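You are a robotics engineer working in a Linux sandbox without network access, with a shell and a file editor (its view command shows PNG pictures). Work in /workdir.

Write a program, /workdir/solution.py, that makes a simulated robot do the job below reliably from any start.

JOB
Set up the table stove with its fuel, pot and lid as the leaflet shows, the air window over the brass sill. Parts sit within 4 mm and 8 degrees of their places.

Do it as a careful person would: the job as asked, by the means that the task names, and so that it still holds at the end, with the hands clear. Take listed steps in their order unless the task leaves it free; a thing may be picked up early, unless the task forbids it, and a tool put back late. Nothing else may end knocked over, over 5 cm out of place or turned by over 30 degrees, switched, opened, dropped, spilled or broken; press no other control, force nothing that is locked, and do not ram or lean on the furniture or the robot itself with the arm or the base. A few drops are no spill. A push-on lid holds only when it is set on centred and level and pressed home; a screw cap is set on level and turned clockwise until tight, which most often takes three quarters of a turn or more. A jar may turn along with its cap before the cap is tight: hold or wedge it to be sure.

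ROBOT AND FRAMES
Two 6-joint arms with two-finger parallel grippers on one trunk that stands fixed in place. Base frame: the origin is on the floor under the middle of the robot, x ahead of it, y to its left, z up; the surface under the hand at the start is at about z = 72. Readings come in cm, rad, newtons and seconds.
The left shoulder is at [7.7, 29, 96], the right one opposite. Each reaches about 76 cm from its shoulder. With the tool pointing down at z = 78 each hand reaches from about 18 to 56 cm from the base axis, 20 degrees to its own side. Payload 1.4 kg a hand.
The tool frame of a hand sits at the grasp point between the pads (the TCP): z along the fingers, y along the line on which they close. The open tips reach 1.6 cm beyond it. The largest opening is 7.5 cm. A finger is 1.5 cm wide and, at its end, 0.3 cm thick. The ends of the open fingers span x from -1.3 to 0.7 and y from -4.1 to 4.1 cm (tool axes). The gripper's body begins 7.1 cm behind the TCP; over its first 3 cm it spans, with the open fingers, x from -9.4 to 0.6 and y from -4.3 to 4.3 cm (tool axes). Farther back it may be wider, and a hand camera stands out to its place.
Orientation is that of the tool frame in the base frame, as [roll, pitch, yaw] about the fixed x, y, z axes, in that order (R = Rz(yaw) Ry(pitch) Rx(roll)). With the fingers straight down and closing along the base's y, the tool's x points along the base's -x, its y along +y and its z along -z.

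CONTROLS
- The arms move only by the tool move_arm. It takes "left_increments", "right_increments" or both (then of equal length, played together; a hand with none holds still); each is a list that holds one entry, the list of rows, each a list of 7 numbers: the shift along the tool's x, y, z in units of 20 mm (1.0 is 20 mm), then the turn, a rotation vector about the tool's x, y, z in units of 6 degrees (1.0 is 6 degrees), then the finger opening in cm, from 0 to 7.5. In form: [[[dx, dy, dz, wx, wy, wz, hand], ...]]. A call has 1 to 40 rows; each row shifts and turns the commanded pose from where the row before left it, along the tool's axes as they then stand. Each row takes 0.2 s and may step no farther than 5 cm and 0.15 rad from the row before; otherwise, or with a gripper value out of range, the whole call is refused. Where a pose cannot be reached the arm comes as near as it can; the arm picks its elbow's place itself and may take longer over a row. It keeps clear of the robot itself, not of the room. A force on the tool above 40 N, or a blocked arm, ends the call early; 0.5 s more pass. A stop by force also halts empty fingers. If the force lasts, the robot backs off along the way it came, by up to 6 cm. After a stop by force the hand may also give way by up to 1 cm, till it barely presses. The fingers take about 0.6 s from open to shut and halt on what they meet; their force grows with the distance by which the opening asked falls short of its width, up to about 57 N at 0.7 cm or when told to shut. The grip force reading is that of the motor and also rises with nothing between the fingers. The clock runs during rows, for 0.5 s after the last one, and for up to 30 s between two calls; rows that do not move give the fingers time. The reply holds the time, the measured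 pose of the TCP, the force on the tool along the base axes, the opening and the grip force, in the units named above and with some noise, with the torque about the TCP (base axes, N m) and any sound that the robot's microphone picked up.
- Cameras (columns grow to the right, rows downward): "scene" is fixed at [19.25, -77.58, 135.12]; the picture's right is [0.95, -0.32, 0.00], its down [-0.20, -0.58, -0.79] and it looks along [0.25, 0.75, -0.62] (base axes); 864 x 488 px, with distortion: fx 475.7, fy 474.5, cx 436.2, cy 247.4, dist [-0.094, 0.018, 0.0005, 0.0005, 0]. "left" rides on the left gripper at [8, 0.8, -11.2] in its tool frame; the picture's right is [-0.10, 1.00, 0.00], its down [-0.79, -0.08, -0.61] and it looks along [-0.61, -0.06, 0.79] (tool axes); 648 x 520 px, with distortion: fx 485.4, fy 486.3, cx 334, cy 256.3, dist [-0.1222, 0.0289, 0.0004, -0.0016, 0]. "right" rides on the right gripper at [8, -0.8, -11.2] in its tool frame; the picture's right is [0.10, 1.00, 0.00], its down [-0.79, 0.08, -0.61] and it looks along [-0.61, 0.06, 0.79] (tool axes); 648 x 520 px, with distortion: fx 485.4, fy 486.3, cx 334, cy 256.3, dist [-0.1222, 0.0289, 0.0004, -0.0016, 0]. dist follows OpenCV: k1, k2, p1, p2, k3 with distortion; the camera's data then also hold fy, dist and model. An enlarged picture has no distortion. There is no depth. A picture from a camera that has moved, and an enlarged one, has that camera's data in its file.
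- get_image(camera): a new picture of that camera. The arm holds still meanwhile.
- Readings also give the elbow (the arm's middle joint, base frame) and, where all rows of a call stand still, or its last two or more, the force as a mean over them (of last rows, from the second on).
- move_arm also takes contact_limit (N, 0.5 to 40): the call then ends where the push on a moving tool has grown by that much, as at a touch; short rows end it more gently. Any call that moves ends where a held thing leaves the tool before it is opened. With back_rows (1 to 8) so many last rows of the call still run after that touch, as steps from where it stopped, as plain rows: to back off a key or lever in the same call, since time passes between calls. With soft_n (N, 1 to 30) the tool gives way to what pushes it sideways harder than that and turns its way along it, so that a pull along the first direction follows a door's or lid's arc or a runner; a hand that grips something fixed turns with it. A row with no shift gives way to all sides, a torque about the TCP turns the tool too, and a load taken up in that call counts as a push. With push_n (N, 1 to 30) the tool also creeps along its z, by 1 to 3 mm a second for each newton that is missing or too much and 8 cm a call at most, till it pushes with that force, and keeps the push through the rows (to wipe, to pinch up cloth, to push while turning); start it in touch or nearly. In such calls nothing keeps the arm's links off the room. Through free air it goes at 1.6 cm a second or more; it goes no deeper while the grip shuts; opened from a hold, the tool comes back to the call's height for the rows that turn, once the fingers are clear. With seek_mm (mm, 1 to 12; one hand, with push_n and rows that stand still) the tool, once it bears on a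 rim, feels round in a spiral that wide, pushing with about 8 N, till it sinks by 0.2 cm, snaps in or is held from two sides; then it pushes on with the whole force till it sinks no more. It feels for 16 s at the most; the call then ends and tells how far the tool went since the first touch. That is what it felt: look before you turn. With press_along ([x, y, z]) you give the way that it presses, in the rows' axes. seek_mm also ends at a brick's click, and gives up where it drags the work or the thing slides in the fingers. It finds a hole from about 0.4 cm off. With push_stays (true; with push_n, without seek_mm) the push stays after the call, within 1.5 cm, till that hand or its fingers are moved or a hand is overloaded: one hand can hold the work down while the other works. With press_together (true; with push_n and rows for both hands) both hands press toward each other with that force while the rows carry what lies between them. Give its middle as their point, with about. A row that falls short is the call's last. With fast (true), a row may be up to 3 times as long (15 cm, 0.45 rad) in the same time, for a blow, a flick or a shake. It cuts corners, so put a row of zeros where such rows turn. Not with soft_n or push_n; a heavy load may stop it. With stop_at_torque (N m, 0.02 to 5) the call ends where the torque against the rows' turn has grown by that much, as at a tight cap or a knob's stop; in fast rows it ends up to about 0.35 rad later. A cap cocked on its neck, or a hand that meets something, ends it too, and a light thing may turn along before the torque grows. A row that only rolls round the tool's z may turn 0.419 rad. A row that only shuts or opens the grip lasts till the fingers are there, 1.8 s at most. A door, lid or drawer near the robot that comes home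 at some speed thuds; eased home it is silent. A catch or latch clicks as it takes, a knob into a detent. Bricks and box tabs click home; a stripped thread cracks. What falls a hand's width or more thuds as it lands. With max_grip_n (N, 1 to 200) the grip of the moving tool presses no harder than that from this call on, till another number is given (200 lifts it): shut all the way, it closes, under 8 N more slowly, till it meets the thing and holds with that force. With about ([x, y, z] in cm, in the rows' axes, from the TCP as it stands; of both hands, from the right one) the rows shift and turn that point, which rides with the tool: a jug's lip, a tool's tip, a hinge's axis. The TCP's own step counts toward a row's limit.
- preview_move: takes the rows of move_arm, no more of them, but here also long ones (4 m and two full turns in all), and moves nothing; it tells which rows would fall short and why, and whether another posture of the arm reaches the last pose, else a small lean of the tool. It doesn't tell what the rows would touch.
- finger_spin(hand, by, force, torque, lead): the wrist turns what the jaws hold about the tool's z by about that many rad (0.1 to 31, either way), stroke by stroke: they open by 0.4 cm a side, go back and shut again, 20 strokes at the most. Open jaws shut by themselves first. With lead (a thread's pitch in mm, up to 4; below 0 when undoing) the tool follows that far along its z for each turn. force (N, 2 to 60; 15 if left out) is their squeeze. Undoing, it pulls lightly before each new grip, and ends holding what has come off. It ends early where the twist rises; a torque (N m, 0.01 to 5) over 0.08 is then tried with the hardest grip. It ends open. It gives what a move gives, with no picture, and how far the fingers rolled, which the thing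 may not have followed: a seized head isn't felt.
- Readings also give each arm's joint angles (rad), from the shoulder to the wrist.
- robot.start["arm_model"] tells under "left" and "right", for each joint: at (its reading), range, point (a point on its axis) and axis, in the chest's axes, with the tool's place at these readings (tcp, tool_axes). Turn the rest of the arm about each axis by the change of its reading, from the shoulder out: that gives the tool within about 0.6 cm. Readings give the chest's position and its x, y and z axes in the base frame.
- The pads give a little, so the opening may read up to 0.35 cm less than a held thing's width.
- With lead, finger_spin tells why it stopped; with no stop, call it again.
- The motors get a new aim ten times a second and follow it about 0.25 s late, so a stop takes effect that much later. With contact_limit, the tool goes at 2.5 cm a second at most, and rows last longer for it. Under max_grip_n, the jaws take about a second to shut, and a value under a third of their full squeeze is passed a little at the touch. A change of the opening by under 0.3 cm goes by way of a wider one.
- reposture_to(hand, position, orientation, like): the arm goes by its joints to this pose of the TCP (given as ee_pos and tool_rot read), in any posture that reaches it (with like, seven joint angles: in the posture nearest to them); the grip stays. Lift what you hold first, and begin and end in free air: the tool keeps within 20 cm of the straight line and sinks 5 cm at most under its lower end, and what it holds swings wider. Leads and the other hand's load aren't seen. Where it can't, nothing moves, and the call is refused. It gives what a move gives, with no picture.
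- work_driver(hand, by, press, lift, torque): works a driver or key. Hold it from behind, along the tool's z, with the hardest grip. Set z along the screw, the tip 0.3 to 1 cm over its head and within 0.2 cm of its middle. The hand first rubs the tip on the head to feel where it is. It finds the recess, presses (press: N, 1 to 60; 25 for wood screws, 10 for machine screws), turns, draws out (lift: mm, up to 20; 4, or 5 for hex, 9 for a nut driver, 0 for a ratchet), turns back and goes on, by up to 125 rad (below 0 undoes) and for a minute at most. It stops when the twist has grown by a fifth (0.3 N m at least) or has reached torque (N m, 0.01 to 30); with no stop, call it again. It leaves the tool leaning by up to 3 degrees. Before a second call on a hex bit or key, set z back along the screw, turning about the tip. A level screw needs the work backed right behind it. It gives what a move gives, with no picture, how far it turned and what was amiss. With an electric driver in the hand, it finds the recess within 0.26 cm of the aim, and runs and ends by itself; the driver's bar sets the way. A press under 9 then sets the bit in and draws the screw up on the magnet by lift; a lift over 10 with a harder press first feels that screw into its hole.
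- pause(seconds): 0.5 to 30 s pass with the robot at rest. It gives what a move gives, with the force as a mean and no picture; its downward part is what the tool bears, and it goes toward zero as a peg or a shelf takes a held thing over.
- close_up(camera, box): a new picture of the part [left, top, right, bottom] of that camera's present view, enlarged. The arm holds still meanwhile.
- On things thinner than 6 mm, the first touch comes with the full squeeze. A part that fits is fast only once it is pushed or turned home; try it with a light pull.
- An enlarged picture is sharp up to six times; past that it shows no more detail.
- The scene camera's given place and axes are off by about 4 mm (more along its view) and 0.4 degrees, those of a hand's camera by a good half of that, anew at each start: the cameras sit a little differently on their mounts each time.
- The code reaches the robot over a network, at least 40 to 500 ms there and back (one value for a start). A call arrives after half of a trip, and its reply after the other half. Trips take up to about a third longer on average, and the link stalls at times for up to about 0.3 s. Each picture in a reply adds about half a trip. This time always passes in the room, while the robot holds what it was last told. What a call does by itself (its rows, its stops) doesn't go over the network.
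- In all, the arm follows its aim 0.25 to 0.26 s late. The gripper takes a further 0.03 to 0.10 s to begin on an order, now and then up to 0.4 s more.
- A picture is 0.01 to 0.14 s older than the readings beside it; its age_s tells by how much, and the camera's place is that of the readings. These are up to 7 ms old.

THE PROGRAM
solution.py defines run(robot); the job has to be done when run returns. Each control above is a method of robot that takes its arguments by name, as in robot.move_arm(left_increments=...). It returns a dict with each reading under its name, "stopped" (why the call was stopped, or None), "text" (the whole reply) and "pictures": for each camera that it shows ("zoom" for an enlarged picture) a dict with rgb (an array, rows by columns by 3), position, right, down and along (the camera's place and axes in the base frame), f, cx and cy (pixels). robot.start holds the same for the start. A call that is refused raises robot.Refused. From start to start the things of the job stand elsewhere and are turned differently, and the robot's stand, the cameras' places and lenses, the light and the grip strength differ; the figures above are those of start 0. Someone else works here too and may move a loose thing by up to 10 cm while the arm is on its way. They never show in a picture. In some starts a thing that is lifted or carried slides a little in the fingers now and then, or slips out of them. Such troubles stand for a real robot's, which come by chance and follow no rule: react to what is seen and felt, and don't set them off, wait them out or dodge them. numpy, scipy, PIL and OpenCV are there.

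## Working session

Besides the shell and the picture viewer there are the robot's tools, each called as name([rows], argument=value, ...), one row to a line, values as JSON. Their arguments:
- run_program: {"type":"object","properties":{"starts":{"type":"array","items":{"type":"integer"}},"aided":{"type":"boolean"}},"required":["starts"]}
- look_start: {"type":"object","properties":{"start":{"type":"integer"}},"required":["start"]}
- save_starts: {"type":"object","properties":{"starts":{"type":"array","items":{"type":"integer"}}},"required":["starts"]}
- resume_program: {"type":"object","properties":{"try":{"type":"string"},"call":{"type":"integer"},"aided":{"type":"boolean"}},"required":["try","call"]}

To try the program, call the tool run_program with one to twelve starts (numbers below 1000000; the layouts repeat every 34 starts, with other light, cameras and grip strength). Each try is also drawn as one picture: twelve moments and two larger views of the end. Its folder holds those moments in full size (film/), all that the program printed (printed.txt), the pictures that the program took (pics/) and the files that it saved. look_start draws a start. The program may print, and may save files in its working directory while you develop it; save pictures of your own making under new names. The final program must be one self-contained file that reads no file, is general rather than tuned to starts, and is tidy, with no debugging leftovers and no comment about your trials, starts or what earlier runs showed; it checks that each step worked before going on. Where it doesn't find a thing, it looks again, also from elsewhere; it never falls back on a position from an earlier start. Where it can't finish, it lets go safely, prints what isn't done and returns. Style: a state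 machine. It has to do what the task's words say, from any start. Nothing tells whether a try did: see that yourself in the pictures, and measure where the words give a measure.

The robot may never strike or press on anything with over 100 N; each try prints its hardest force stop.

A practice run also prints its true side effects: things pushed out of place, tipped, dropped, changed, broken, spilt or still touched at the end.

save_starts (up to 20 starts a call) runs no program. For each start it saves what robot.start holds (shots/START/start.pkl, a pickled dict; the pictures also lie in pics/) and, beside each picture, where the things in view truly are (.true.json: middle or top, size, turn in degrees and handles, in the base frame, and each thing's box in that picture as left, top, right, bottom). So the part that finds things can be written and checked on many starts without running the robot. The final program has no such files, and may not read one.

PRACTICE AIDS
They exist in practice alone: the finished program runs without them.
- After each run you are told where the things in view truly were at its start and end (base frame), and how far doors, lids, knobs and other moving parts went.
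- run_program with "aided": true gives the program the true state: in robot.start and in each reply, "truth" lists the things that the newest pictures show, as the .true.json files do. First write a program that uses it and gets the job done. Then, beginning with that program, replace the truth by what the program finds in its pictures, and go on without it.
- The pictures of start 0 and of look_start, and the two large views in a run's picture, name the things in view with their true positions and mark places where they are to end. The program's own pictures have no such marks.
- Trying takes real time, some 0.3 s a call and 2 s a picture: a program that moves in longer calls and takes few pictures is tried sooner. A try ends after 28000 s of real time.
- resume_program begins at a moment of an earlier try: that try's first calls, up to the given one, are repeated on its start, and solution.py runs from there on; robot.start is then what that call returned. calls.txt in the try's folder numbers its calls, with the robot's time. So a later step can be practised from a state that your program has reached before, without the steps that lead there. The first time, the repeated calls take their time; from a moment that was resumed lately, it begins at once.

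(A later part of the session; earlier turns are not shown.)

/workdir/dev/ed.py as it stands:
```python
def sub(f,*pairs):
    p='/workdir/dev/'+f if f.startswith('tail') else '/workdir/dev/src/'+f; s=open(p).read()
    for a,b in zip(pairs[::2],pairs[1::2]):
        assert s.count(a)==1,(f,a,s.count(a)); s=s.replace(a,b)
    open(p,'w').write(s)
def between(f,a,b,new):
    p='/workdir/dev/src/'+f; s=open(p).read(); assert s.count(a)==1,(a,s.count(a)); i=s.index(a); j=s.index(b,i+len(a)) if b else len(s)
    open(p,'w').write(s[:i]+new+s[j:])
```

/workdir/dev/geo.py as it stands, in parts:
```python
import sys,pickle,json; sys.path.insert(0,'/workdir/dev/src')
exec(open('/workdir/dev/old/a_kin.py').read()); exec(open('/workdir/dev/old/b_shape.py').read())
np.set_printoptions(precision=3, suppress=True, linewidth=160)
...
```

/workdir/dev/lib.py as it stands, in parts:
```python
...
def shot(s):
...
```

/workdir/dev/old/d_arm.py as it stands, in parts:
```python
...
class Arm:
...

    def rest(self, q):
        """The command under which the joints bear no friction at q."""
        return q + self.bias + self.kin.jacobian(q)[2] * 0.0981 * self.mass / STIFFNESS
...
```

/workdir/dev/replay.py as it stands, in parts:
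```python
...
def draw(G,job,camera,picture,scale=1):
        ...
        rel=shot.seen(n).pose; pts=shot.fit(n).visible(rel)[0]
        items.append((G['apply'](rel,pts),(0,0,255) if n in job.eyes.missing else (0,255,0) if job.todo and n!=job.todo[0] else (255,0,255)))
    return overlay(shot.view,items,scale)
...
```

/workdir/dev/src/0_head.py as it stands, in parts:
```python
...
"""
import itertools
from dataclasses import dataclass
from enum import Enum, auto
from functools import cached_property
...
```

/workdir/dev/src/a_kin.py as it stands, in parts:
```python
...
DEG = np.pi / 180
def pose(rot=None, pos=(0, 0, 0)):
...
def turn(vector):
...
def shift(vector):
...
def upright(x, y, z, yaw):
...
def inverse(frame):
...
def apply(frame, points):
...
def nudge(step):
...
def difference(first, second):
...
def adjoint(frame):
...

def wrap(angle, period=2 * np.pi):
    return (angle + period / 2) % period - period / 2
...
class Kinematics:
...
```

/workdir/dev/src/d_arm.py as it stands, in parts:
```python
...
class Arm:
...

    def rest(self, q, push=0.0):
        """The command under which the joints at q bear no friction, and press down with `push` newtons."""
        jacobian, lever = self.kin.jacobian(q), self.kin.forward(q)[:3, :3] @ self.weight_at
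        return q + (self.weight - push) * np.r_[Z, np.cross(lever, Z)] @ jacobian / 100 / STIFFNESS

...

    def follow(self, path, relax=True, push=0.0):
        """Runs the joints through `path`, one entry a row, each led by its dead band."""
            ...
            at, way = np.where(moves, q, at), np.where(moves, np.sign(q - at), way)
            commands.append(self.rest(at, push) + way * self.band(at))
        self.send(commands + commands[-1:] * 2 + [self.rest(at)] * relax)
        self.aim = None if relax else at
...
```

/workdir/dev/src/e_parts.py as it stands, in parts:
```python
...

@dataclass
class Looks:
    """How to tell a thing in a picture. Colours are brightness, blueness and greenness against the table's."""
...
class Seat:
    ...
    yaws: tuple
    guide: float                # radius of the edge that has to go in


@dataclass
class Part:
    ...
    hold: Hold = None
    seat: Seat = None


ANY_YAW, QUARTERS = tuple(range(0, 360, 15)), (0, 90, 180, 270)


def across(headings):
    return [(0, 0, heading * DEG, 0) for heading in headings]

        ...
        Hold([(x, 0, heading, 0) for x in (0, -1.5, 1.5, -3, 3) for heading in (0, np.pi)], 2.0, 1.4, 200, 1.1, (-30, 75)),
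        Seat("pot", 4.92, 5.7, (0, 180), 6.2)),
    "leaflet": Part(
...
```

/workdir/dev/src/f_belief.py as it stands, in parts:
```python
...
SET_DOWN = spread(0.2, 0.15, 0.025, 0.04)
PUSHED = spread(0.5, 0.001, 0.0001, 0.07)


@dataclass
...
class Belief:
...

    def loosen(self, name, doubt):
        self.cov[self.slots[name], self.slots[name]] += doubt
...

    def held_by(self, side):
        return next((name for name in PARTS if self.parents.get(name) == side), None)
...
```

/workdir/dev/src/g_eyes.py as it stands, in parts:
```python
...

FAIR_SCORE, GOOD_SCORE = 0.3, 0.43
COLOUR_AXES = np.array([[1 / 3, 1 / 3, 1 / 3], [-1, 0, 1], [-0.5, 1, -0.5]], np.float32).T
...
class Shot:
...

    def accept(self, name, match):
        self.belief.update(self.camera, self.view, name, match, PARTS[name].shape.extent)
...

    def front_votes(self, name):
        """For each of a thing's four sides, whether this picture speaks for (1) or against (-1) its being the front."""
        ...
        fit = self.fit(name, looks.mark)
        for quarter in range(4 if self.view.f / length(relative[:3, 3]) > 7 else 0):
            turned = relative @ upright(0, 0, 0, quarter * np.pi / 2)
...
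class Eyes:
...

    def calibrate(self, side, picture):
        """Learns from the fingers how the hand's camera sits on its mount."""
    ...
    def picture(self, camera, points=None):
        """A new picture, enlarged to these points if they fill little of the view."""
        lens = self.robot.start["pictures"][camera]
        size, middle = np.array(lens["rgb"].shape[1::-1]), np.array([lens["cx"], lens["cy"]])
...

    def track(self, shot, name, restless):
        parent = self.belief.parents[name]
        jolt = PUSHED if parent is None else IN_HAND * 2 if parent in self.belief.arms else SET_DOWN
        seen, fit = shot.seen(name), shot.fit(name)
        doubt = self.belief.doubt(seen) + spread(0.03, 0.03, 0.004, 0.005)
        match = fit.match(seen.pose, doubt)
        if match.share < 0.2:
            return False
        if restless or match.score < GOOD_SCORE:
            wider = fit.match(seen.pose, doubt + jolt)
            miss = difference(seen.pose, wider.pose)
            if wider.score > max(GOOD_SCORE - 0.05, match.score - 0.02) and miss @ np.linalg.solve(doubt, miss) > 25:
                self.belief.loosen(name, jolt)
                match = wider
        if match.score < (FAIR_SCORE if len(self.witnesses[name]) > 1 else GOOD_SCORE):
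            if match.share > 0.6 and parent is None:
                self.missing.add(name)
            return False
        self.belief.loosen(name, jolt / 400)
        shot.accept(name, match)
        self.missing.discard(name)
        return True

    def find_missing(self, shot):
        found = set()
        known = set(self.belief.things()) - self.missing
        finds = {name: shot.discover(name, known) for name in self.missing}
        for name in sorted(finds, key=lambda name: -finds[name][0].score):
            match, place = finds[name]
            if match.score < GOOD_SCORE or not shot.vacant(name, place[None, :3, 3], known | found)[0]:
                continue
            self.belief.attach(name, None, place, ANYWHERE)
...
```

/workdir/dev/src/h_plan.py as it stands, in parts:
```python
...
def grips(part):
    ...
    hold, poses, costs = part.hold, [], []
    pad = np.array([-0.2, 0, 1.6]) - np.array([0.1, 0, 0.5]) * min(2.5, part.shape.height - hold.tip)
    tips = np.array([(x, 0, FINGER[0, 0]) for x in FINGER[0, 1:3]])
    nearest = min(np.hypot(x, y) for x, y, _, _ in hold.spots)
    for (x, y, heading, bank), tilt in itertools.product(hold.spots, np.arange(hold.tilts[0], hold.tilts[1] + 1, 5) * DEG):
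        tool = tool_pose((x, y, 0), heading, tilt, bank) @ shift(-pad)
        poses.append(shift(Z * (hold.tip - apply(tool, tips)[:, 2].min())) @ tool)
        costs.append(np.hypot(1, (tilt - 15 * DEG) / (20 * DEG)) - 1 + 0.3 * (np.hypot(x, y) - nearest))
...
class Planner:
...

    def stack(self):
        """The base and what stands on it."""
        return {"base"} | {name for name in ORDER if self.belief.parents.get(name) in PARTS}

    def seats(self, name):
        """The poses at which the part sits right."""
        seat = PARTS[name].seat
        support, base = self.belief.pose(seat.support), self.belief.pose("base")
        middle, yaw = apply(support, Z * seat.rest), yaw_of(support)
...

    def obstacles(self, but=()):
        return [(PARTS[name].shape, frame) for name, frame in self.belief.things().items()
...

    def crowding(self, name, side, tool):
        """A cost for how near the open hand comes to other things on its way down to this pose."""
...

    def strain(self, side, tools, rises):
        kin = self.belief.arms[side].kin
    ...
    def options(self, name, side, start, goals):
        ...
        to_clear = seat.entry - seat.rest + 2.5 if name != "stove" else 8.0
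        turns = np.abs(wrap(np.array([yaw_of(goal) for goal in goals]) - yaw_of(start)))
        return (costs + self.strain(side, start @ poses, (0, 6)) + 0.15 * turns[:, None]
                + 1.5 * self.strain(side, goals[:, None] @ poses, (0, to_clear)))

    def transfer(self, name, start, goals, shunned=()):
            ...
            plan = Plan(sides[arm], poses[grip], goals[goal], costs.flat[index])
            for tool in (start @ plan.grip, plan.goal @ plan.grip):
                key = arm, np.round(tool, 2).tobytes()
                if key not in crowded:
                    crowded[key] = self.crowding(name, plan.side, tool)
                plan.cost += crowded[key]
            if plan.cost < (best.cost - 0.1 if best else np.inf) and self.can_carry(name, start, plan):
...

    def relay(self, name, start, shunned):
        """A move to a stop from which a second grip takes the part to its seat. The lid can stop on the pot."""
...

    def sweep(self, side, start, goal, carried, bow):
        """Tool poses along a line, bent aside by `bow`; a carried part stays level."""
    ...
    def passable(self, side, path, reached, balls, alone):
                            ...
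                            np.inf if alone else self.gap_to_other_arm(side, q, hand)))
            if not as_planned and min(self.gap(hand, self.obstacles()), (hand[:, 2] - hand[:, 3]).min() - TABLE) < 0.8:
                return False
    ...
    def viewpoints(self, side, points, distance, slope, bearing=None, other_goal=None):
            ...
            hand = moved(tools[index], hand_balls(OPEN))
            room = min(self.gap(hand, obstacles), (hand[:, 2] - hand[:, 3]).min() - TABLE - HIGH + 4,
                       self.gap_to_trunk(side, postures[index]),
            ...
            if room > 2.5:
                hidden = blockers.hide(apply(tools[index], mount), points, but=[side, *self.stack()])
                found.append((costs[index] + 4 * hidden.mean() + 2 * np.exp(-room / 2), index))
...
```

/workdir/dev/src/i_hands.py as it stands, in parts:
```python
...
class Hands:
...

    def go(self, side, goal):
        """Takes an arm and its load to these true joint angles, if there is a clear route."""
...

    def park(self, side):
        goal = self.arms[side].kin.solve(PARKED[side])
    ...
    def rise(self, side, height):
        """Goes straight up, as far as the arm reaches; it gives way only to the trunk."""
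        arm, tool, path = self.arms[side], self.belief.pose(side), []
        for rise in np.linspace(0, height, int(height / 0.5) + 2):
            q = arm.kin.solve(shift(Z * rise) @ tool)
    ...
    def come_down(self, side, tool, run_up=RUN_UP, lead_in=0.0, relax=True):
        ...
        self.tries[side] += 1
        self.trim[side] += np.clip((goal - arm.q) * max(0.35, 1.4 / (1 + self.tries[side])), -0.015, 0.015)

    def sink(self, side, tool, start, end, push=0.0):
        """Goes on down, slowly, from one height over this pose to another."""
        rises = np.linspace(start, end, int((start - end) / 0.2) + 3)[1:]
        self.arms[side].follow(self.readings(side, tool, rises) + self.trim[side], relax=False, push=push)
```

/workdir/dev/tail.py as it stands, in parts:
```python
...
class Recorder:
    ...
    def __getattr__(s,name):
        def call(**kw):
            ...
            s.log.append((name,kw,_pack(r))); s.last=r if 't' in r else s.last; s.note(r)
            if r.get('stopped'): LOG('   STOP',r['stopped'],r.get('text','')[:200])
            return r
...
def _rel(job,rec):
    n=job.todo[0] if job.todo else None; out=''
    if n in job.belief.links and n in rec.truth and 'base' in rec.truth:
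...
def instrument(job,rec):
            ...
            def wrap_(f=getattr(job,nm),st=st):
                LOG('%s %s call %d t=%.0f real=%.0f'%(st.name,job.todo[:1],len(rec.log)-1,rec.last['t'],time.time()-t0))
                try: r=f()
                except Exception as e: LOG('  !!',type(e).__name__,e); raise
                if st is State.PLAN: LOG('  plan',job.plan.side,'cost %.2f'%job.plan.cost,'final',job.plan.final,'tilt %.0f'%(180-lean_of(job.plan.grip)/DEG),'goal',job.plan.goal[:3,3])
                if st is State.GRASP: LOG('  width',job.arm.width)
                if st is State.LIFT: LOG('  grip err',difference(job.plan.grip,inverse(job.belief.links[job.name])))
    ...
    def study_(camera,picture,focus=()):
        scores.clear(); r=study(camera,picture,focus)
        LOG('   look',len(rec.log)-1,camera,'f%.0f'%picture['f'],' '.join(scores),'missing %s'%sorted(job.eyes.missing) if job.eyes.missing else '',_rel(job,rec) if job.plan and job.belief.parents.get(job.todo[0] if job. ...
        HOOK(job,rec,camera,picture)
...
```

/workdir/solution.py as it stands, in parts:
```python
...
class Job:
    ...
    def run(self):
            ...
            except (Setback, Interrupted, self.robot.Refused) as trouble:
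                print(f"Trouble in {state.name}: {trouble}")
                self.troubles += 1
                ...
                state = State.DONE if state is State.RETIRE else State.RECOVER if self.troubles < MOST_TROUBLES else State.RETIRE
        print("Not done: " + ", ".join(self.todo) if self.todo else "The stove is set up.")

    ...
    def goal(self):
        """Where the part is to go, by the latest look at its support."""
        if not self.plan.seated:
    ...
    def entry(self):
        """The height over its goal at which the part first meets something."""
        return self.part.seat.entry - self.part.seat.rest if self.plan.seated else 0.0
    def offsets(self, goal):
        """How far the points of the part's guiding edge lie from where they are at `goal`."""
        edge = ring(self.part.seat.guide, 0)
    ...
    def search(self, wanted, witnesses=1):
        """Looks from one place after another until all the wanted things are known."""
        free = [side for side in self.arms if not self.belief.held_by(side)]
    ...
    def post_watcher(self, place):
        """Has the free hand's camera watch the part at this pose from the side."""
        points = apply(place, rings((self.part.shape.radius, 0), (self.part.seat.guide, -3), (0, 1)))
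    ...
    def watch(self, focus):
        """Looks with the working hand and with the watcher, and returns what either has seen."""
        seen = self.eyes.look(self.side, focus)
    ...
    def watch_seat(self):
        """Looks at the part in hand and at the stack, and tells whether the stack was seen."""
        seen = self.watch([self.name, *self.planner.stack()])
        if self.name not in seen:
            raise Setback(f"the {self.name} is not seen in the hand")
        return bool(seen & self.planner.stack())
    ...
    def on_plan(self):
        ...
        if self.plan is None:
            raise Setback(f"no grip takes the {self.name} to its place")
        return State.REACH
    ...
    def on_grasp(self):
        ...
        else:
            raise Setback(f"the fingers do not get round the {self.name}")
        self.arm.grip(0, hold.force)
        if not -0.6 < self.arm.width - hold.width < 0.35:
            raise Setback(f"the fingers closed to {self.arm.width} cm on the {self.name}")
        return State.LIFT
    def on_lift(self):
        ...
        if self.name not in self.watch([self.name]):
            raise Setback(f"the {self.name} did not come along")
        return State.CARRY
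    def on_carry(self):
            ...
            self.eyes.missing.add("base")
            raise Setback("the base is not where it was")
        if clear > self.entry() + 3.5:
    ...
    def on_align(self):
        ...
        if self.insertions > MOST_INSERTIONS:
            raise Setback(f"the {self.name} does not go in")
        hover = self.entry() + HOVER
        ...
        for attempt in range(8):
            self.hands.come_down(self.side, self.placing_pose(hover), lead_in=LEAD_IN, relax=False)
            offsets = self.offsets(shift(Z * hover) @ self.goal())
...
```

```bash
cd /workdir; cat > /tmp/e.py <<'E'
exec(open('/workdir/dev/ed.py').read())
# ---- parts
sub('e_parts.py','''    guide: float                # radius of the edge that has to go in
''','''    guide: float                # radius of the edge that has to go in
    leans: tuple = (0,)         # degrees about its x at which it may be set on, to sink level when let go
''','Seat("pot", 4.92, 5.7, (0, 180), 6.2)','Seat("pot", 4.92, 5.7, (0, 180), 6.2, (0, -3, 3, -6, 6))')
# ---- belief
sub('f_belief.py','''    def held_by(self, side):''','''    def stack(self):
        """The base and what stands on it."""
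        names = {"base"}
        for name in ORDER:
            names |= {name} if self.parents.get(name) in names else set()
        return names

    def held_by(self, side):''')
# ---- planner
between('h_plan.py','    def stack(self):','    def obstacles(','''    def seats(self, name, leaning=False):
        """The poses at which the part sits right or, `leaning`, those at which it may be let go."""
        seat = PARTS[name].seat
        support, base = self.belief.pose(seat.support), self.belief.pose("base")
        middle, yaw = apply(support, Z * seat.rest), yaw_of(support)
        if name == "lid":  # it has room to make up for the play in the parts below
            middle[:2] += np.clip(base[:2, 3] - middle[:2], -0.08, 0.08)
            yaw = yaw_of(base)
        return np.array([upright(*middle, yaw + angle * DEG) @ pose(turn(X * lean), Z * abs(lean) * (seat.guide + 0.5))
                         for lean in np.array(seat.leans if leaning else [0]) * DEG for angle in seat.yaws])

''')
between('h_plan.py','    def crowding(','    def strain(','''    def crowding(self, name, side, place, grip):
        """A cost for how near the open hand comes to other things on its way down to the part at this place."""
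        tools = np.array([shift(Z * rise) @ place @ grip for rise in (0, 3, 7)])
        hand = hand_balls(min(OPEN, PARTS[name].hold.width + 2 * FINGER_ROOM))
        hand = np.vstack([moved(frame, hand) for frame in tools])
        fingers, bulk = hand[hand[:, 3] < 1.25], hand[hand[:, 3] >= 1.25]
        on_stack = length(place[:2, 3] - self.belief.pose("base")[:2, 3]) < 1.5
        postures = [q for q in self.belief.arms[side].kin.solve(tools) if np.isfinite(q).all()]
        gap = min(self.gap(fingers, TRUNK + self.obstacles({name} | (self.belief.stack() if on_stack else set()))),
                  self.gap(bulk, self.obstacles({name})) - 0.5, height_over_table(bulk) - 0.5,
                  *(self.gap_to_trunk(side, q) - TRUNK_ROOM for q in postures))
        return 6 * np.exp(-gap / 0.6) if gap > 0.25 and height_over_table(fingers) > -0.1 else np.inf

    def room_below(self, name):
        """How far the part can go straight down."""
        balls, obstacles = moved(self.belief.pose(name), part_balls(PARTS[name])), self.obstacles({name})
        room = max(height_over_table(balls) + 0.1, 0)
        return next((fall for fall in np.arange(0, room, 0.2)
                     if self.gap(moved(shift(-Z * fall), balls), obstacles) < 0), room)

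''')
sub('h_plan.py','''@dataclass
class Plan:''','''def height_over_table(balls):
    return (balls[:, 2] - balls[:, 3]).min() - TABLE


@dataclass
class Plan:''',
'''        turns = np.abs(wrap(np.array([yaw_of(goal) for goal in goals]) - yaw_of(start)))
        return (costs + self.strain(side, start @ poses, (0, 6)) + 0.15 * turns[:, None]
''','''        turns = np.array([0.15 * abs(wrap(yaw_of(goal) - yaw_of(start))) + lean_of(goal) / DEG for goal in goals])
        return (costs + self.strain(side, start @ poses, (0, 6)) + turns[:, None]
''',
'''            for tool in (start @ plan.grip, plan.goal @ plan.grip):
                key = arm, np.round(tool, 2).tobytes()
                if key not in crowded:
                    crowded[key] = self.crowding(name, plan.side, tool)
''','''            for place in (start, plan.goal):
                key = arm, np.round(place @ plan.grip, 2).tobytes()
                if key not in crowded:
                    crowded[key] = self.crowding(name, plan.side, place, plan.grip)
''',
'min(self.gap(hand, self.obstacles()), (hand[:, 2] - hand[:, 3]).min() - TABLE) < 0.8','min(self.gap(hand, self.obstacles()), height_over_table(hand)) < 0.8',
'(hand[:, 2] - hand[:, 3]).min() - TABLE - HIGH + 4','height_over_table(hand) - HIGH + 4',
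'but=[side, *self.stack()]','but=[side, *self.belief.stack()]')
between('h_plan.py','    def relay(','    def sweep(','''    def relay(self, name, start, spots, shunned):
        """A move to one of these spots, from which a second grip takes the part to its seat."""
        seats, sides, stops = self.seats(name, leaning=True), list(self.belief.arms), []
        for spot, room in spots:
            turned = np.array([upright(*spot, yaw * DEG) for yaw in ANY_YAW])
            for goals in [turned] if PARTS[name].seat.yaws == ANY_YAW else turned[:, None]:
                cost = sum(min(self.options(name, side, *leg).min() for side in sides)
                           for leg in ((start, goals), (goals[0], seats)))
                stops.append((cost + 3 * np.exp(-room / 1.5), goals))
        plans = []
        for cost, goals in sorted(stops, key=lambda stop: stop[0])[:30]:
            plan = np.isfinite(cost) and len(plans) < 4 and self.transfer(name, start, goals, shunned)
            onward = plan and self.transfer(name, plan.goal, seats)
            if onward:
                seated = plan.goal[2, 3] > TABLE
                plans.append(Plan(plan.side, plan.grip, plan.goal, plan.cost + onward.cost + 1, seated, False))
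        return min(plans, key=lambda plan: plan.cost, default=None)

    def plan(self, name, shunned):
        """The part's next move toward its seat. The lid may stop on the pot to be turned there."""
        start = self.belief.pose(name)
        plans = [self.transfer(name, start, self.seats(name, leaning=True), shunned)]
        if plans[0] and (plans[0].cost < 3 or self.belief.parents[name]):
            return plans[0]
        if name == "lid":
            plans.append(self.relay(name, start, [(self.seats(name)[0, :3, 3], np.inf)], shunned))
        if name != "lid" or not any(plans):
            plans.append(self.relay(name, start, self.free_spots(name), shunned))
        return min(filter(None, plans), key=lambda plan: plan.cost, default=None)

    def take_off(self, name, shunned):
        """A move of a part from the stack to the table."""
        goals = [upright(*spot, yaw * DEG) for spot, _ in self.free_spots(name)[:6] for yaw in ANY_YAW[::3]]
        plan = goals and self.transfer(name, self.belief.pose(name), np.array(goals), shunned)
        return plan and Plan(plan.side, plan.grip, plan.goal, plan.cost, False, False)

    def set_aside(self, name, side, choice):
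        """A plan that takes a held part to a free spot on the table, the nearer the better.

        Each `choice` gives another.
        """
        grip, start = inverse(self.belief.links[name]), self.belief.pose(name)
        spots = self.free_spots(name)
        if self.room_below(name) > height_over_table(moved(start, part_balls(PARTS[name]))):
            spots.append((np.r_[start[:2, 3], TABLE], 3.0))
        plans = [Plan(side, grip, upright(*spot, yaw_of(start) + yaw),
                      3 * np.exp(-room / 1.5) + 0.1 * length(spot - start[:3, 3]) + abs(yaw), False, False)
                 for spot, room in spots for yaw in wrap(np.array(ANY_YAW) * DEG)]
        for plan in plans:
            plan.cost += self.strain(side, plan.goal @ grip, (0, 5))
            plan.cost += self.crowding(name, side, plan.goal, grip) if plan.cost < 12 else np.inf
        plans = sorted((plan for plan in plans if plan.cost < np.inf), key=lambda plan: plan.cost)[:20]
        plans = [plan for plan in plans if self.can_carry(name, start, plan)]
        return plans[choice % len(plans)] if plans else None

''')
# ---- hands
between('i_hands.py','    def go(self','    def park(','''    def go(self, side, goal, check=None):
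        """Takes an arm and its load to these true joint angles, if there is a clear route.

        With a `check`, it stops for it after every hand's breadth.
        """
        arm, name, start = self.arms[side], self.belief.held_by(side), self.belief.true_angles(side)
        if arm.kin.margin(self.belief.readings(side, goal)) < 0.02:
            return False
        path = self.planner.route(side, start, goal, arm.width, name, self.belief.links.get(name))
        if path is None:
            return False
        self.trim[side], self.tries[side] = np.zeros(6), 0
        for number, leg in enumerate(np.array_split(path, 1 + len(path) // 10) if check else [path]):
            if number:
                check()
            arm.travel(self.belief.readings(side, leg), 2.0 if name else 3.5)
        return True

    def go_to(self, side, tools, check=None):
        """Goes to the first of these tool poses that it can, with the other arm out of the way if need be."""
        goals = self.arms[side].kin.solve(np.array(tools))
        if not any(self.go(side, goal, check) for goal in goals):
            self.park(other_side(side))
            if not any(self.go(side, goal, check) for goal in goals):
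                raise Setback("there is no clear route")

''')
sub('i_hands.py','''"""Goes straight up, as far as the arm reaches; it gives way only to the trunk."""''','''"""Goes straight up or down, as far as the arm reaches; it gives way only to the trunk."""''',
'int(height / 0.5) + 2','int(abs(height) / 0.5) + 2',
'''        self.trim[side] += np.clip((goal - arm.q) * max(0.35, 1.4 / (1 + self.tries[side])), -0.015, 0.015)
''','''        step = np.clip((goal - arm.q) * max(0.35, 1.4 / (1 + self.tries[side])), -0.015, 0.015)
        self.trim[side] = np.clip(self.trim[side] + step, -0.04, 0.04)
''','def sink(self, side, tool, start, end, push=0.0):','def sink(self, side, tool, start, end):',', relax=False, push=push)',', relax=False)')
sub('d_arm.py','''    def rest(self, q, push=0.0):
        """The command under which the joints at q bear no friction, and press down with `push` newtons."""''','''    def rest(self, q):
        """The command under which the joints at q bear their load and no friction."""''','(self.weight - push) *','self.weight *',
'def follow(self, path, relax=True, push=0.0):','def follow(self, path, relax=True):','self.rest(at, push)','self.rest(at)')
# ---- eyes
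sub('f_belief.py','''PUSHED = spread(0.5, 0.001, 0.0001, 0.07)
''','''PUSHED = spread(0.5, 0.001, 0.0001, 0.07)
SLID = np.diag(np.array([0.5, 0.1, 0.5, 0.03, 0.12, 0.03]) ** 2)  # between the pads, in the tool's axes
''')
sub('g_eyes.py','FAIR_SCORE, GOOD_SCORE = 0.3, 0.43','FAIR_SCORE, GOOD_SCORE = 0.35, 0.43',
'''    def front_votes(self, name):''','''    def discover_in_hand(self, name, doubt):
        """The best match for a held part that has slid down between the pads or swung about them."""
        side, link, fit = self.belief.parents[name], self.belief.links[name], self.fit(name)
        tool, down = self.seen(side).pose, -self.belief.pose(side)[2, :3] * [1, 0, 1]
        doubt = doubt + adjoint(inverse(link)) @ SLID @ adjoint(inverse(link)).T
        matches = [fit.match(tool @ nudge(np.r_[down * slide, Y * swing]) @ link, doubt)
                   for slide in np.arange(0.5, PARTS[name].depth + 0.5) for swing in (0, -0.27, 0.27)]
        return max(matches, key=lambda match: match.score)

    def front_votes(self, name):''')
between('g_eyes.py','    def track(','    def find_missing(','''    def track(self, shot, name, restless):
        """Whether the picture shows the thing about where it was. If it should and doesn't, the thing is missing."""
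        parent = self.belief.parents[name]
        held = parent in self.belief.arms
        jolt = PUSHED if parent is None else IN_HAND * 2 if held else SET_DOWN
        seen, fit = shot.seen(name), shot.fit(name)
        doubt = self.belief.doubt(seen) + spread(0.03, 0.03, 0.004, 0.005)
        match = fit.match(seen.pose, doubt)
        if match.share < 0.2:
            return False
        if restless or match.score < GOOD_SCORE:
            wider = fit.match(seen.pose, doubt + jolt)
            miss = difference(seen.pose, wider.pose)
            if wider.score > max(FAIR_SCORE + 0.03, match.score - 0.02) and miss @ np.linalg.solve(doubt, miss) > 25:
                self.belief.loosen(name, jolt)
                match = wider
        if held and match.score < GOOD_SCORE + 0.05:
            slid = shot.discover_in_hand(name, doubt)
            if slid.score > max(GOOD_SCORE, match.score + 0.08):
                self.belief.attach(name, parent, inverse(shot.seen(parent).pose) @ slid.pose, jolt)
                match = slid
        if match.score < (FAIR_SCORE if len(self.witnesses[name]) > 1 else GOOD_SCORE):
            if not held and (match.share > 0.6 if parent is None else match.share > 0.4 and shot.is_sharp(name)):
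                self.missing.add(name)
            return False
        self.belief.loosen(name, jolt / 400)
        shot.accept(name, match)
        self.missing.discard(name)
        return True

''')
sub('g_eyes.py','''    def accept(self, name, match):''','''    def is_sharp(self, name):
        """Whether the picture has pixels enough for the thing's details."""
        return self.view.f / length(self.seen(name).pose[:3, 3]) > 7

    def accept(self, name, match):''','for quarter in range(4 if self.view.f / length(relative[:3, 3]) > 7 else 0):','for quarter in range(4 if self.is_sharp(name) else 0):')
sub('e_parts.py','''    seat: Seat = None

''','''    seat: Seat = None

    @property
    def depth(self):
        """How far the finger tips reach down past its top."""
        return self.shape.height - self.hold.tip

''')
sub('h_plan.py','min(2.5, part.shape.height - hold.tip)','min(2.5, part.depth)')
E
python3 /tmp/e.py
cat > dev/src/j_job.py <<'E'


# --------------------------------------------------------------------------------------
# The job, as a state machine
# --------------------------------------------------------------------------------------

MOST_CARRIES, MOST_INSERTIONS = 3, 5  # for one grip, and for one carry
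MOST_PICKS, MOST_TROUBLES = 36, 24    # for the whole job
SEARCH_SPOTS = [(42, 20), (42, -22), (55, 0), (32, 0), (55, 25), (55, -28), (30, 28), (30, -32), (45, 38), (45, -45)]


class State(Enum):
    SURVEY = auto()
    FIND = auto()
    PLAN = auto()
    REACH = auto()
    GRASP = auto()
    LIFT = auto()
    CARRY = auto()
    ALIGN = auto()
    LOWER = auto()
    RELEASE = auto()
    CHECK = auto()
    REVIEW = auto()
    RECOVER = auto()
    ABANDON = auto()
    RETIRE = auto()
    DONE = auto()


class Job:
    def __init__(self, robot):
        self.robot = robot
        self.arms = {side: Arm(robot, side) for side in ("left", "right")}
        self.belief = Belief(self.arms, robot.start["pictures"])
        self.eyes = Eyes(robot, self.belief)
        self.planner = Planner(self.belief)
        self.hands = Hands(self.belief, self.planner)
        self.todo, self.name, self.plan, self.watcher, self.shunned = list(ORDER), None, None, None, []
        self.picks = self.carries = self.insertions = self.seatings = self.troubles = 0

    def run(self):
        state = State.SURVEY
        while state is not State.DONE:
            try:
                state = getattr(self, "on_" + state.name.lower())()
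            except (Setback, Interrupted, self.robot.Refused, ValueError) as trouble:
                print(f"Trouble in {state.name}: {trouble}")
                state = self.after_trouble(state)
        print("Not done: " + ", ".join(self.todo) if self.todo else "The stove is set up.")

    def after_trouble(self, state):
        self.troubles += 1
        if state in (State.REACH, State.GRASP):
            self.shunned.append((self.side, self.plan.grip))
        if state is State.RETIRE or self.troubles > MOST_TROUBLES + 8:
            return State.DONE
        if self.troubles > MOST_TROUBLES + 4:
            return State.ABANDON if self.holding else State.RETIRE
        return State.RECOVER

    # The part in work

    @property
    def part(self):
        return PARTS[self.name]

    @property
    def side(self):
        return self.plan.side

    @property
    def arm(self):
        return self.arms[self.side]

    @property
    def holding(self):
        return self.belief.parents.get(self.name) in self.arms

    def gripping_pose(self):
        return self.belief.pose(self.name) @ self.plan.grip

    def goal(self):
        """Where the part is to go, by the latest look at its support."""
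        if not self.plan.seated:
            return self.plan.goal
        seats = self.planner.seats(self.name, leaning=True)
        if self.part.seat.yaws == ANY_YAW or not self.plan.final:
            return upright(*seats[0, :3, 3], yaw_of(self.plan.goal))
        return nearest_turn(seats, self.plan.goal)

    def placing_pose(self, rise=0.0):
        return shift(Z * rise) @ self.goal() @ inverse(self.belief.links[self.name])

    def entry(self):
        """The height over its goal at which the part first meets something."""
        return self.part.seat.entry - self.part.seat.rest if self.plan.seated else 0.0

    def offsets(self, goal):
        """How far the points of the part's guiding edge lie from where they are at `goal`."""
        edge, actual = ring(self.part.seat.guide, 0), self.belief.pose(self.name)
        if self.part.seat.yaws == ANY_YAW or self.name == "lid":
            goal = goal @ upright(0, 0, 0, yaw_of(actual) - yaw_of(goal))
        return apply(actual, edge) - apply(goal, edge)

    def off_axis(self, name):
        return length(self.belief.pose(name)[:2, 3] - self.belief.pose("base")[:2, 3])

    def has_moved(self, start):
        step = difference(start, self.belief.pose(self.name))
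        return length(step[:3]) > 1.5 or length(step[3:]) > 15 * DEG

    def depth_of_grip(self):
        tips = apply(inverse(self.belief.links[self.name]), FINGER_TIPS)
        return self.part.shape.height - tips[:, 2].min()

    def holds_firmly(self):
        swing = difference(self.plan.grip, inverse(self.belief.links[self.name]))[3:]
        return self.depth_of_grip() > 0.5 * self.part.depth and length(swing) < 12 * DEG

    def sits_right(self, name, slack):
        """Whether the part is on its support, and within so many times the tolerances."""
        seat = PARTS[name].seat
        if name in self.eyes.missing or name not in self.belief.stack():
            return False
        actual = self.belief.pose(name)
        step = difference(nearest_turn(self.planner.seats(name), actual), actual)
        return max(length(step[:2]) / 0.3, (step[2] + seat.guide * lean_of(actual)) / 0.3, self.off_axis(name) / 0.36,
                   0 if seat.yaws == ANY_YAW else abs(step[5]) / (5 * DEG)) < slack

    def take_stock(self):
        """Lists the parts from the lowest that does not sit right."""
        slack = min(1 + 0.1 * max(self.seatings - 1, 0), 1.3)
        right = [self.sits_right(name, slack if name in self.todo else 1.6) for name in ORDER]
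        self.todo = ORDER[(right + [False]).index(False):]

    # Looking

    def search(self, wanted, witnesses=1):
        """Looks from one place after another until all the wanted things are known."""
        free = [side for side in self.arms if not self.belief.held_by(side)]
        for attempt in range(2 * len(SEARCH_SPOTS)):
            doubtful = [name for name in wanted if not self.eyes.knows(name, witnesses)]
            if not doubtful:
                break
            name = doubtful[attempt % len(doubtful)]
            if name in self.belief.links and (name not in self.eyes.missing or attempt < 2):
                spot = self.belief.pose(name)[:3, 3]
            else:
                spot = np.r_[SEARCH_SPOTS[attempt % len(SEARCH_SPOTS)], TABLE]
            side = "left" if spot[1] + (10, -10)[attempt % 2] > 0 else "right"
            side = side if side in free else free[0]
            self.hands.park(other_side(side))
            bearing = np.arctan2(*(spot - self.arms[side].kin.origin)[1::-1]) + (0, 0.8, -0.8)[attempt % 3]
            if self.hands.face(side, ring(7, 2) + spot, 36, 55 * DEG, bearing=bearing):
                self.eyes.look(side)
            if attempt % 5 == 1:
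                self.eyes.look("scene")
        return all(self.eyes.knows(name) for name in wanted)

    def post_watcher(self, place):
        """Has the free hand's camera watch the part at this pose from the side."""
        points = apply(place, rings((self.part.shape.radius, 0), (self.part.seat.guide, -3), (0, 1)))
        side, posture = other_side(self.side), self.arm.kin.solve(place @ self.plan.grip)
        self.watcher = side if self.hands.face(side, points, 33, 38 * DEG, other_goal=posture) else "scene"

    def dismiss_watcher(self):
        watcher, self.watcher = self.watcher, None
        if watcher in self.arms:
            self.hands.park(watcher)

    def watch(self, *others):
        """Looks with the working hand and with the watcher, and returns what either has seen."""
        seen = self.eyes.look(self.side, [self.name, *others])
        if self.watcher:
            seen |= self.eyes.look(self.watcher, [self.name, *others], zoom=True)
        return seen

    def watch_hold(self, *others):
        """Looks at the part in hand. On its way to the stack it has to lie firmly where it lay."""
        before = self.belief.links[self.name]
        seen = self.watch(*others)
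        if self.plan.seated and self.name not in seen:
            raise Setback(f"the {self.name} is not seen in the hand")
        if self.plan.seated and not self.holds_firmly() or length(difference(before, self.belief.links[self.name])[:3]) > 0.8:
            raise Setback(f"the {self.name} has slid in the fingers")
        return seen

    def watch_seat(self):
        """Looks at the part in hand and at the stack, and tells whether the stack was seen."""
        stack = self.belief.stack()
        seen = self.watch_hold(*stack)
        if self.plan.seated and stack & self.eyes.missing:
            raise Setback("not in its place: " + ", ".join(sorted(stack & self.eyes.missing)))
        return bool(seen & stack)

    # The states

    def on_survey(self):
        pictures = self.robot.start["pictures"]
        for side in self.arms:
            self.eyes.calibrate(side, pictures[side])
        for camera in (*self.arms, "scene"):
            self.eyes.study(camera, pictures[camera])
        for side, arm in self.arms.items():
            arm.tune()
            arm.travel([arm.kin.solve(PARKED[side])], 3.5)
        for camera in ("scene", *self.arms):
            self.eyes.look(camera)
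        self.search(["base", *ORDER], witnesses=2)
        self.planner.note_table()
        return State.FIND

    def on_find(self):
        """Picks the part to move: the next to go on, or one that has to come off before it."""
        self.plan = None
        self.search([name for name in ORDER if name in self.eyes.missing])
        self.take_stock()
        if not self.todo:
            return State.REVIEW
        in_the_way = [name for name in self.todo[1:] if self.belief.parents.get(name) and name not in self.eyes.missing]
        name = in_the_way[-1] if in_the_way else self.todo[0]
        if name != self.name:
            self.name, self.seatings, self.shunned = name, 0, []
        if self.picks >= MOST_PICKS or self.troubles >= MOST_TROUBLES or not self.search(["base", name]):
            return State.RETIRE
        return State.PLAN

    def on_plan(self):
        self.picks, self.carries, self.watcher = self.picks + 1, 0, None
        planning = self.planner.plan if self.name == self.todo[0] else self.planner.take_off
        self.plan = planning(self.name, self.shunned) or None
        if self.plan is None:
            self.eyes.missing.add(self.name)
            raise Setback(f"no grip takes the {self.name} to its place")
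        return State.REACH

    def on_reach(self):
        self.hands.park(other_side(self.side))
        self.arm.grip(self.part.hold.width + 2 * FINGER_ROOM)
        tool, start = self.gripping_pose(), self.belief.pose(self.name)
        height = max(HIGH + TABLE - tool[2, 3] + 1.6, 6)
        backs = [-min(height, height / max(-tool[2, 2], 0.1)) * share * tool[:3, 2] * [1, 1, 0] for share in (1, 0.5, 0)]
        self.hands.go_to(self.side, [shift(back + Z * rise) @ tool for rise in (height, 6) for back in backs])
        if lean_of(tool) < 132 * DEG:
            self.post_watcher(start)
        if self.name not in self.watch():
            self.eyes.missing.add(self.name)
            return State.FIND
        return State.FIND if self.has_moved(start) else State.GRASP

    def on_grasp(self):
        hold, start, run_up = self.part.hold, self.belief.pose(self.name), self.part.depth + 1.5
        self.hands.go_to(self.side, [shift(Z * run_up) @ self.gripping_pose()])
        for attempt in range(5):
            if self.name not in self.watch() or self.has_moved(start):
                return State.RECOVER
            miss = self.belief.pose(self.side)[:3, 3] - self.gripping_pose()[:3, 3]
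            if np.all(np.abs(miss) < np.array([0.25, 0.25, 0.15]) * (1 + 0.25 * attempt)):
                break
            self.hands.come_down(self.side, self.gripping_pose(), RUN_UP if attempt else run_up)
        else:
            raise Setback(f"the fingers do not get round the {self.name}")
        self.arm.grip(0, hold.force)
        if not -0.6 < self.arm.width - hold.width < 0.35:
            raise Setback(f"the fingers closed to {self.arm.width} cm on the {self.name}")
        return State.LIFT

    def on_lift(self):
        stacked = self.belief.parents[self.name] is not None
        self.belief.hand_over(self.name, self.side, IN_HAND)
        self.arm.weight = self.part.hold.weight
        self.arm.weight_at = apply(self.belief.links[self.name], self.part.shape.middle)
        self.hands.rise(self.side, 2.0 + stacked * (self.part.seat.entry - self.part.seat.rest))
        if self.name not in self.watch() or not self.holds_firmly():
            raise Setback(f"the {self.name} did not come along")
        return State.CARRY

    def on_carry(self):
        self.carries, self.insertions = self.carries + 1, 0
        self.dismiss_watcher()
        top = max(self.belief.pose(name)[2, 3] + PARTS[name].shape.height for name in self.belief.stack())
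        clear = top - self.goal()[2, 3] + 2.0 if self.plan.seated else 3.0
        self.hands.go_to(self.side, [self.placing_pose(clear)], self.watch_hold)
        self.post_watcher(shift(Z * self.entry()) @ self.goal())
        if not self.watch_seat() and self.plan.seated:
            self.eyes.missing.add("base")
            raise Setback("the base is not where it was")
        if clear > self.entry() + 3.5:
            self.hands.go_to(self.side, [self.placing_pose(self.entry() + HOVER + RUN_UP)])
        return State.ALIGN

    def on_align(self):
        self.insertions += 1
        if self.insertions > MOST_INSERTIONS:
            raise Setback(f"the {self.name} does not go in")
        hover = self.entry() + HOVER
        self.hands.come_down(self.side, self.placing_pose(hover), lead_in=LEAD_IN)
        self.watch_seat()
        for attempt in range(8 if self.plan.seated else 2):
            self.hands.come_down(self.side, self.placing_pose(hover), lead_in=LEAD_IN, relax=False)
            offsets = self.offsets(shift(Z * hover) @ self.goal())
            if offsets[:, 2].mean() > 0.8:
                raise Setback(f"something is in the {self.name}'s way")
            if length(offsets[:, :2]).max() < 0.08 + 0.015 * attempt and np.abs(offsets[:, 2]).max() < 0.3:
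                break
        return State.LOWER

    def on_lower(self):
        tool, entry = self.placing_pose(), self.entry()
        height = entry + HOVER
        if entry > 1.4:
            self.hands.sink(self.side, tool, height, entry - 0.8)
            height = entry - 0.8
        if self.offsets(self.goal())[:, 2].mean() < height + 0.45:
            self.hands.sink(self.side, tool, height, -0.25)
        self.arm.relax()
        if not self.plan.seated:
            return State.RELEASE
        self.watch_seat()
        offsets = self.offsets(self.goal())
        seated = offsets[:, 2].max() < 0.35 and length(offsets[:, :2]).max() < 0.35
        centred = self.off_axis(self.name) < 0.2 + 0.03 * self.insertions or not self.plan.final or self.insertions > 3
        if seated and centred:
            return State.RELEASE
        self.hands.rise(self.side, max(entry + HOVER - offsets[:, 2].min(), 0.5) + 0.5)
        return State.ALIGN

    def on_release(self):
        self.seatings += self.plan.final
        self.arm.weight = 0.0
        self.arm.relax()
        self.arm.grip(self.part.hold.width + 1.5)
        if self.plan.seated:
            self.belief.hand_over(self.name, self.part.seat.support, SET_DOWN)
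        else:
            self.belief.hand_over(self.name, None, SET_DOWN)
        self.hands.rise(self.side, self.part.depth + 3.0)
        return State.CHECK

    def on_check(self):
        if self.name not in self.watch():
            self.eyes.missing.add(self.name)
        return State.FIND

    def on_review(self):
        """Looks the whole stack over from both sides."""
        for side in self.arms:
            self.hands.park(other_side(side))
            if self.hands.face(side, apply(self.belief.pose("base"), rings((9, 0), (7, 18))), 38, 35 * DEG):
                self.eyes.look(side, self.belief.stack())
        self.take_stock()
        return State.FIND if self.todo else State.RETIRE

    def on_recover(self):
        """Backs off. A part that is still in hand gets another try, or is set down on the table."""
        if self.plan is None:
            return State.FIND
        if self.holding and self.arm.width < max(self.part.hold.width - 0.6, 0.08):
            self.arm.weight = 0.0
            place = self.belief.pose(self.name)[:3, 3] - Z * self.planner.room_below(self.name)
            self.belief.attach(self.name, None, upright(*place, yaw_of(self.belief.pose(self.name))), ANYWHERE)
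            self.eyes.missing.add(self.name)
        if not self.holding:
            self.arm.grip(self.part.hold.width + 2 * FINGER_ROOM)
            self.hands.rise(self.side, 7)
            return State.FIND
        self.hands.rise(self.side, 2)
        if self.name not in self.watch():  # it may hang by the very tips
            hanging = shift(-Z * max(self.depth_of_grip(), 0)) @ self.belief.pose(self.name)
            self.belief.attach(self.name, self.side, inverse(self.belief.pose(self.side)) @ hanging, IN_HAND)
        self.search(sorted(self.belief.stack() & self.eyes.missing))
        self.take_stock()
        if (self.carries >= MOST_CARRIES or not self.holds_firmly() or self.todo[0] != self.name
                or not self.eyes.knows("base")):
            self.plan = self.planner.set_aside(self.name, self.side, max(self.carries - MOST_CARRIES, 0))
        return State.CARRY

    def on_abandon(self):
        """Sets the part down on whatever is under it."""
        with suppress(Interrupted):
            self.hands.rise(self.side, -self.planner.room_below(self.name))
        self.plan.seated = self.plan.final = False
        return State.RELEASE

    def on_retire(self):
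        for side in self.arms:
            self.hands.park(side)
        return State.DONE


def run(robot):
    Job(robot).run()
E
python3 - <<'E'
exec(open('/workdir/dev/ed.py').read())
sub('0_head.py','import itertools\n','import itertools\nfrom contextlib import suppress\n')
sub('a_kin.py','def wrap(angle','''def nearest_turn(frames, frame):
    return max(frames, key=lambda other: (other[:3, :3] * frame[:3, :3]).sum())


def wrap(angle''')
sub('d_arm.py','PALM = ','FINGER_TIPS = np.array([(x, 0, FINGER[0, 0]) for x in FINGER[0, 1:3]])\nPALM = ')
sub('h_plan.py','''    tips = np.array([(x, 0, FINGER[0, 0]) for x in FINGER[0, 1:3]])
''','','apply(tool, tips)','apply(tool, FINGER_TIPS)')
sub('j_job.py','''            self.plan = self.planner.set_aside(self.name, self.side, max(self.carries - MOST_CARRIES, 0))
        return State.CARRY
''','''            aside = self.planner.set_aside(self.name, self.side, max(self.carries - MOST_CARRIES, 0))
            if aside is None:
                return State.ABANDON
            self.plan = aside
        return State.CARRY
''','''        if self.plan.seated:
            self.belief.hand_over(self.name, self.part.seat.support, SET_DOWN)
        else:
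            self.belief.hand_over(self.name, None, SET_DOWN)
''','''        self.belief.hand_over(self.name, self.part.seat.support if self.plan.seated else None, SET_DOWN)
''')
E
grep -n "planner.stack\|self.stack" dev/src/*.py
```

```text
(no output)
```

```bash
cd /workdir; cat > /tmp/e.py <<'E'
exec(open('/workdir/dev/ed.py').read())
sub('j_job.py','''class State(Enum):
    SURVEY''','''class State(Enum):
    WAKE = auto()
    SURVEY''','state = State.SURVEY\n        while','state = State.WAKE\n        while',
'''    def on_survey(self):
        pictures''','''    def on_wake(self):
        pictures''','''            self.eyes.study(camera, pictures[camera])
        for side''','''            self.eyes.study(camera, pictures[camera])
        return State.SURVEY

    def on_survey(self):
        for side''',
'''        if self.plan is None:
            return State.FIND
        if self.holding and self.arm.width < max(self.part.hold.width - 0.6, 0.08):
            self.arm.weight = 0.0
            place = self.belief.pose(self.name)[:3, 3] - Z * self.planner.room_below(self.name)
            self.belief.attach(self.name, None, upright(*place, yaw_of(self.belief.pose(self.name))), ANYWHERE)
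            self.eyes.missing.add(self.name)
''','''        if self.plan is None:
            return State.SURVEY if self.planner.table is None else State.FIND
        if self.holding and not self.shut_fingers():
            self.arm.weight = 0.0
            self.belief.stand(self.name, self.belief.pose(self.name)[2, 3] - self.planner.room_below(self.name), DROPPED)
            self.eyes.lose(self.name)
''','''        self.arm.grip(0, hold.force)
        if not -0.6 < self.arm.width - hold.width < 0.35:
''','''        if not self.shut_fingers():
''','hold, start, run_up = self.part.hold, self.belief.pose','start, run_up = self.belief.pose',
'''    def depth_of_grip(self):''','''    def shut_fingers(self):
        """Grips, and tells whether the part is between the pads."""
        hold = self.part.hold
        self.arm.grip(0, hold.force)
        return max(hold.width - 0.6, 0.08) < self.arm.width < hold.width + 0.35

    def depth_of_grip(self):''',
'''        self.belief.hand_over(self.name, self.part.seat.support if self.plan.seated else None, SET_DOWN)
''','''        if self.plan.seated:
            self.belief.hand_over(self.name, self.part.seat.support, SET_DOWN)
        else:
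            self.belief.stand(self.name, TABLE, SET_ASIDE)
''')
sub('f_belief.py','''PUSHED = ''','''SET_ASIDE = spread(0.4, 0.02, 0.002, 0.06)
DROPPED = spread(1.2, 0.02, 0.002, 0.15)
PUSHED = ''','''    def loosen(self, name, doubt):''','''    def stand(self, name, height, doubt):
        """Has a part stand upright in the room, under where it is."""
        frame = self.pose(name)
        self.attach(name, None, upright(*frame[:2, 3], height, yaw_of(frame)), doubt)

    def loosen(self, name, doubt):''')
sub('g_eyes.py','''    def calibrate(self''','''    def lose(self, name):
        self.missing.add(name)
        self.witnesses[name].clear()

    def calibrate(self''')
sub('tail.py',"n=job.todo[0] if job.todo else None; out=''","n=job.name; out=''",
"st.name,job.todo[:1],len","st.name,[job.name] if job.name else [],len",
"job.belief.parents.get(job.todo[0] if job.todo else None)","job.belief.parents.get(job.name)",
"except Exception as e: LOG('  !!',type(e).__name__,e); raise","except Exception as e: LOG('  !!',type(e).__name__,e,traceback.format_exc() if isinstance(e,ValueError) else ''); raise",
"'goal',job.plan.goal[:3,3])","'goal',job.plan.goal[:3,3],'lean %.0f'%(lean_of(job.plan.goal)/DEG))",
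"if st is State.GRASP:","if st is State.RECOVER and job.plan: LOG('  holding',job.holding,'seated',job.plan.seated,'goal',job.plan.goal[:3,3],*(['depth %.2f'%job.depth_of_grip()] if job.holding else []))\n                if st is State.GRASP:",
"r.get('text','')[:200]","''")
E
python3 /tmp/e.py; sed -i "s/if job.todo and n!=job.todo\[0\] else/if n!=job.name else/" dev/replay.py; dev/build.sh
cat > dev/t_stress.py <<'E'
"""t_stress.py seed0 seed1: plans whole jobs on perturbed layouts"""
exec(open('/workdir/dev/t_dbg.py').read())
def perturbed(seed):
    rng=np.random.default_rng(seed); s=seed%20; B,P=setup(s); note=''
    for k in B.arms:
        B.errors[k,'fixed'][:]=rng.normal(size=6)*JOINT_ERROR*.8
        B.arms[k].q=B.arms[k].kin.solve(PARKED[k])
    if seed>=20:
        d=np.r_[rng.uniform(-3,3),rng.uniform(-4,4),0]; far=max(B.pose(n)[0,3] for n in ('base','pot','stove')); near=min(B.pose(n)[0,3] for n in ORDER)
        d[0]=np.clip(d[0],21-near,59.5-far)
        for n in B.things(): B.links[n]=shift(d)@B.links[n]
        for n in('stove','trivet','lid'): B.links[n]=B.links[n]@upright(0,0,0,rng.uniform(-3.2,3.2) if n!='stove' else rng.integers(4)*np.pi/2+rng.uniform(-.2,.2))
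    P.note_table()
    return B,P,rng
def nudge_thing(B,P,rng,n):
    old=B.links[n]
    for _ in range(30):
        a,r=rng.uniform(0,6.3),rng.uniform(3,10); T=shift([r*np.cos(a),r*np.sin(a),0])@old
        if 21<T[0,3]<59 and abs(T[1,3])<48 and P.gap(moved(T,part_balls(PARTS[n])),P.obstacles({n}))>1.0: B.links[n]=T; return True
if __name__=='__main__':
  for seed in range(int(sys.argv[1]),int(sys.argv[2])):
    B,P,rng=perturbed(seed); t0=time.time(); out=[]; mv=rng.choice(ORDER)
    for n in ORDER:
        m='*' if n==mv and seed>=20 and nudge_thing(B,P,rng,n) else ''
        T=B.pose(n); p=P.plan(n,()); o=n[:2]+m+' '+(desc(B,p,T) if p else 'NONE(%.0f,%.0f,%.0f)'%(*T[:2,3],yaw_of(T)/DEG))
        if p and not p.final:
            p2=P.transfer(n,p.goal,P.seats(n,True)); o+='>'+desc(B,p2,p.goal); last=p2
        else: last=p
        if last and lean_of(last.goal)>.01: o+=' L%.0f'%(lean_of(last.goal)/DEG)
        out.append(o)
        sup=PARTS[n].seat.support; B.attach(n,sup,inverse(B.pose(sup))@P.seats(n)[0],SET_DOWN)
    print(seed,'%.0fs'%(time.time()-t0),B.pose('base')[:2,3].round(),'|'.join(out),flush=True)
E
export OMP_NUM_THREADS=1 OPENBLAS_NUM_THREADS=1; (timeout 570 python3 dev/t_stress.py 0 40 > /tmp/o1 2>&1 & timeout 570 python3 dev/t_stress.py 40 80 > /tmp/o2 2>&1; wait); wc -l /tmp/o1 /tmp/o2; cat /tmp/o1 /tmp/o2 | grep "NONE\| L[0-9]\|Error\|c[0-9][0-9]\." | cut -c1-220
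```

```text
  40 /tmp/o1
  40 /tmp/o2
  80 total
23 62s [40. -6.] pa l t-20 c4.6>l t25 c0.4|cu l t20 c0.5|ta* l t45 c11.1>r t10 c0.8|st l t25 c0.5|tr r t-5 c4.1|po r t20 c0.1|li r t10 c3.9
46 41s [41. -1.] pa l t-15 c4.1>r t20 c0.3|cu l t-15 c2.0|ta* l t20 c0.2|st l t20 c0.3|tr NONE(22,-3,-139)|po r t20 c0.2|li r t-15 c5.7>l t30 c0.9
51 11s [42. -8.] pa r t20 c0.5|cu r t30 c0.7|ta* l t25 c0.7|st l t25 c1.0|tr NONE(22,-9,-154)|po r t20 c0.2|li r t-20 c4.0
52 28s [40. -9.] pa NONE(21,8,-72)|cu l t-15 c2.4|ta l t-10 c3.9>r t20 c0.2|st l t15 c2.0>r t20 c0.4|tr NONE(21,-12,1)|po r t20 c0.2|li* r t20 c1.2
55 13s [42. -0.] pa* r t35 c1.2|cu l t20 c0.2|ta l t15 c0.3|st l t15 c1.8>l t20 c0.3|tr r t-15 c11.1>r t-15 c3.3|po r t20 c0.2|li r t-20 c5.0>l t30 c0.9
62 38s [ 45. -11.] pa r t10 c0.5|cu l t-25 c8.0>r t30 c0.8|ta r t30 c0.8|st l t30 c1.1|tr* NONE(21,-28,36)|po r t20 c0.2|li r t30 c1.3
73 2s [ 53. -29.] pa r t15 c0.1|cu* r t20 c0.2|ta r t30 c0.4|st l t25 c1.9>r t25 c0.3|tr r t20 c0.5|po r t20 c0.3|li r t5 c6.2 L3
```

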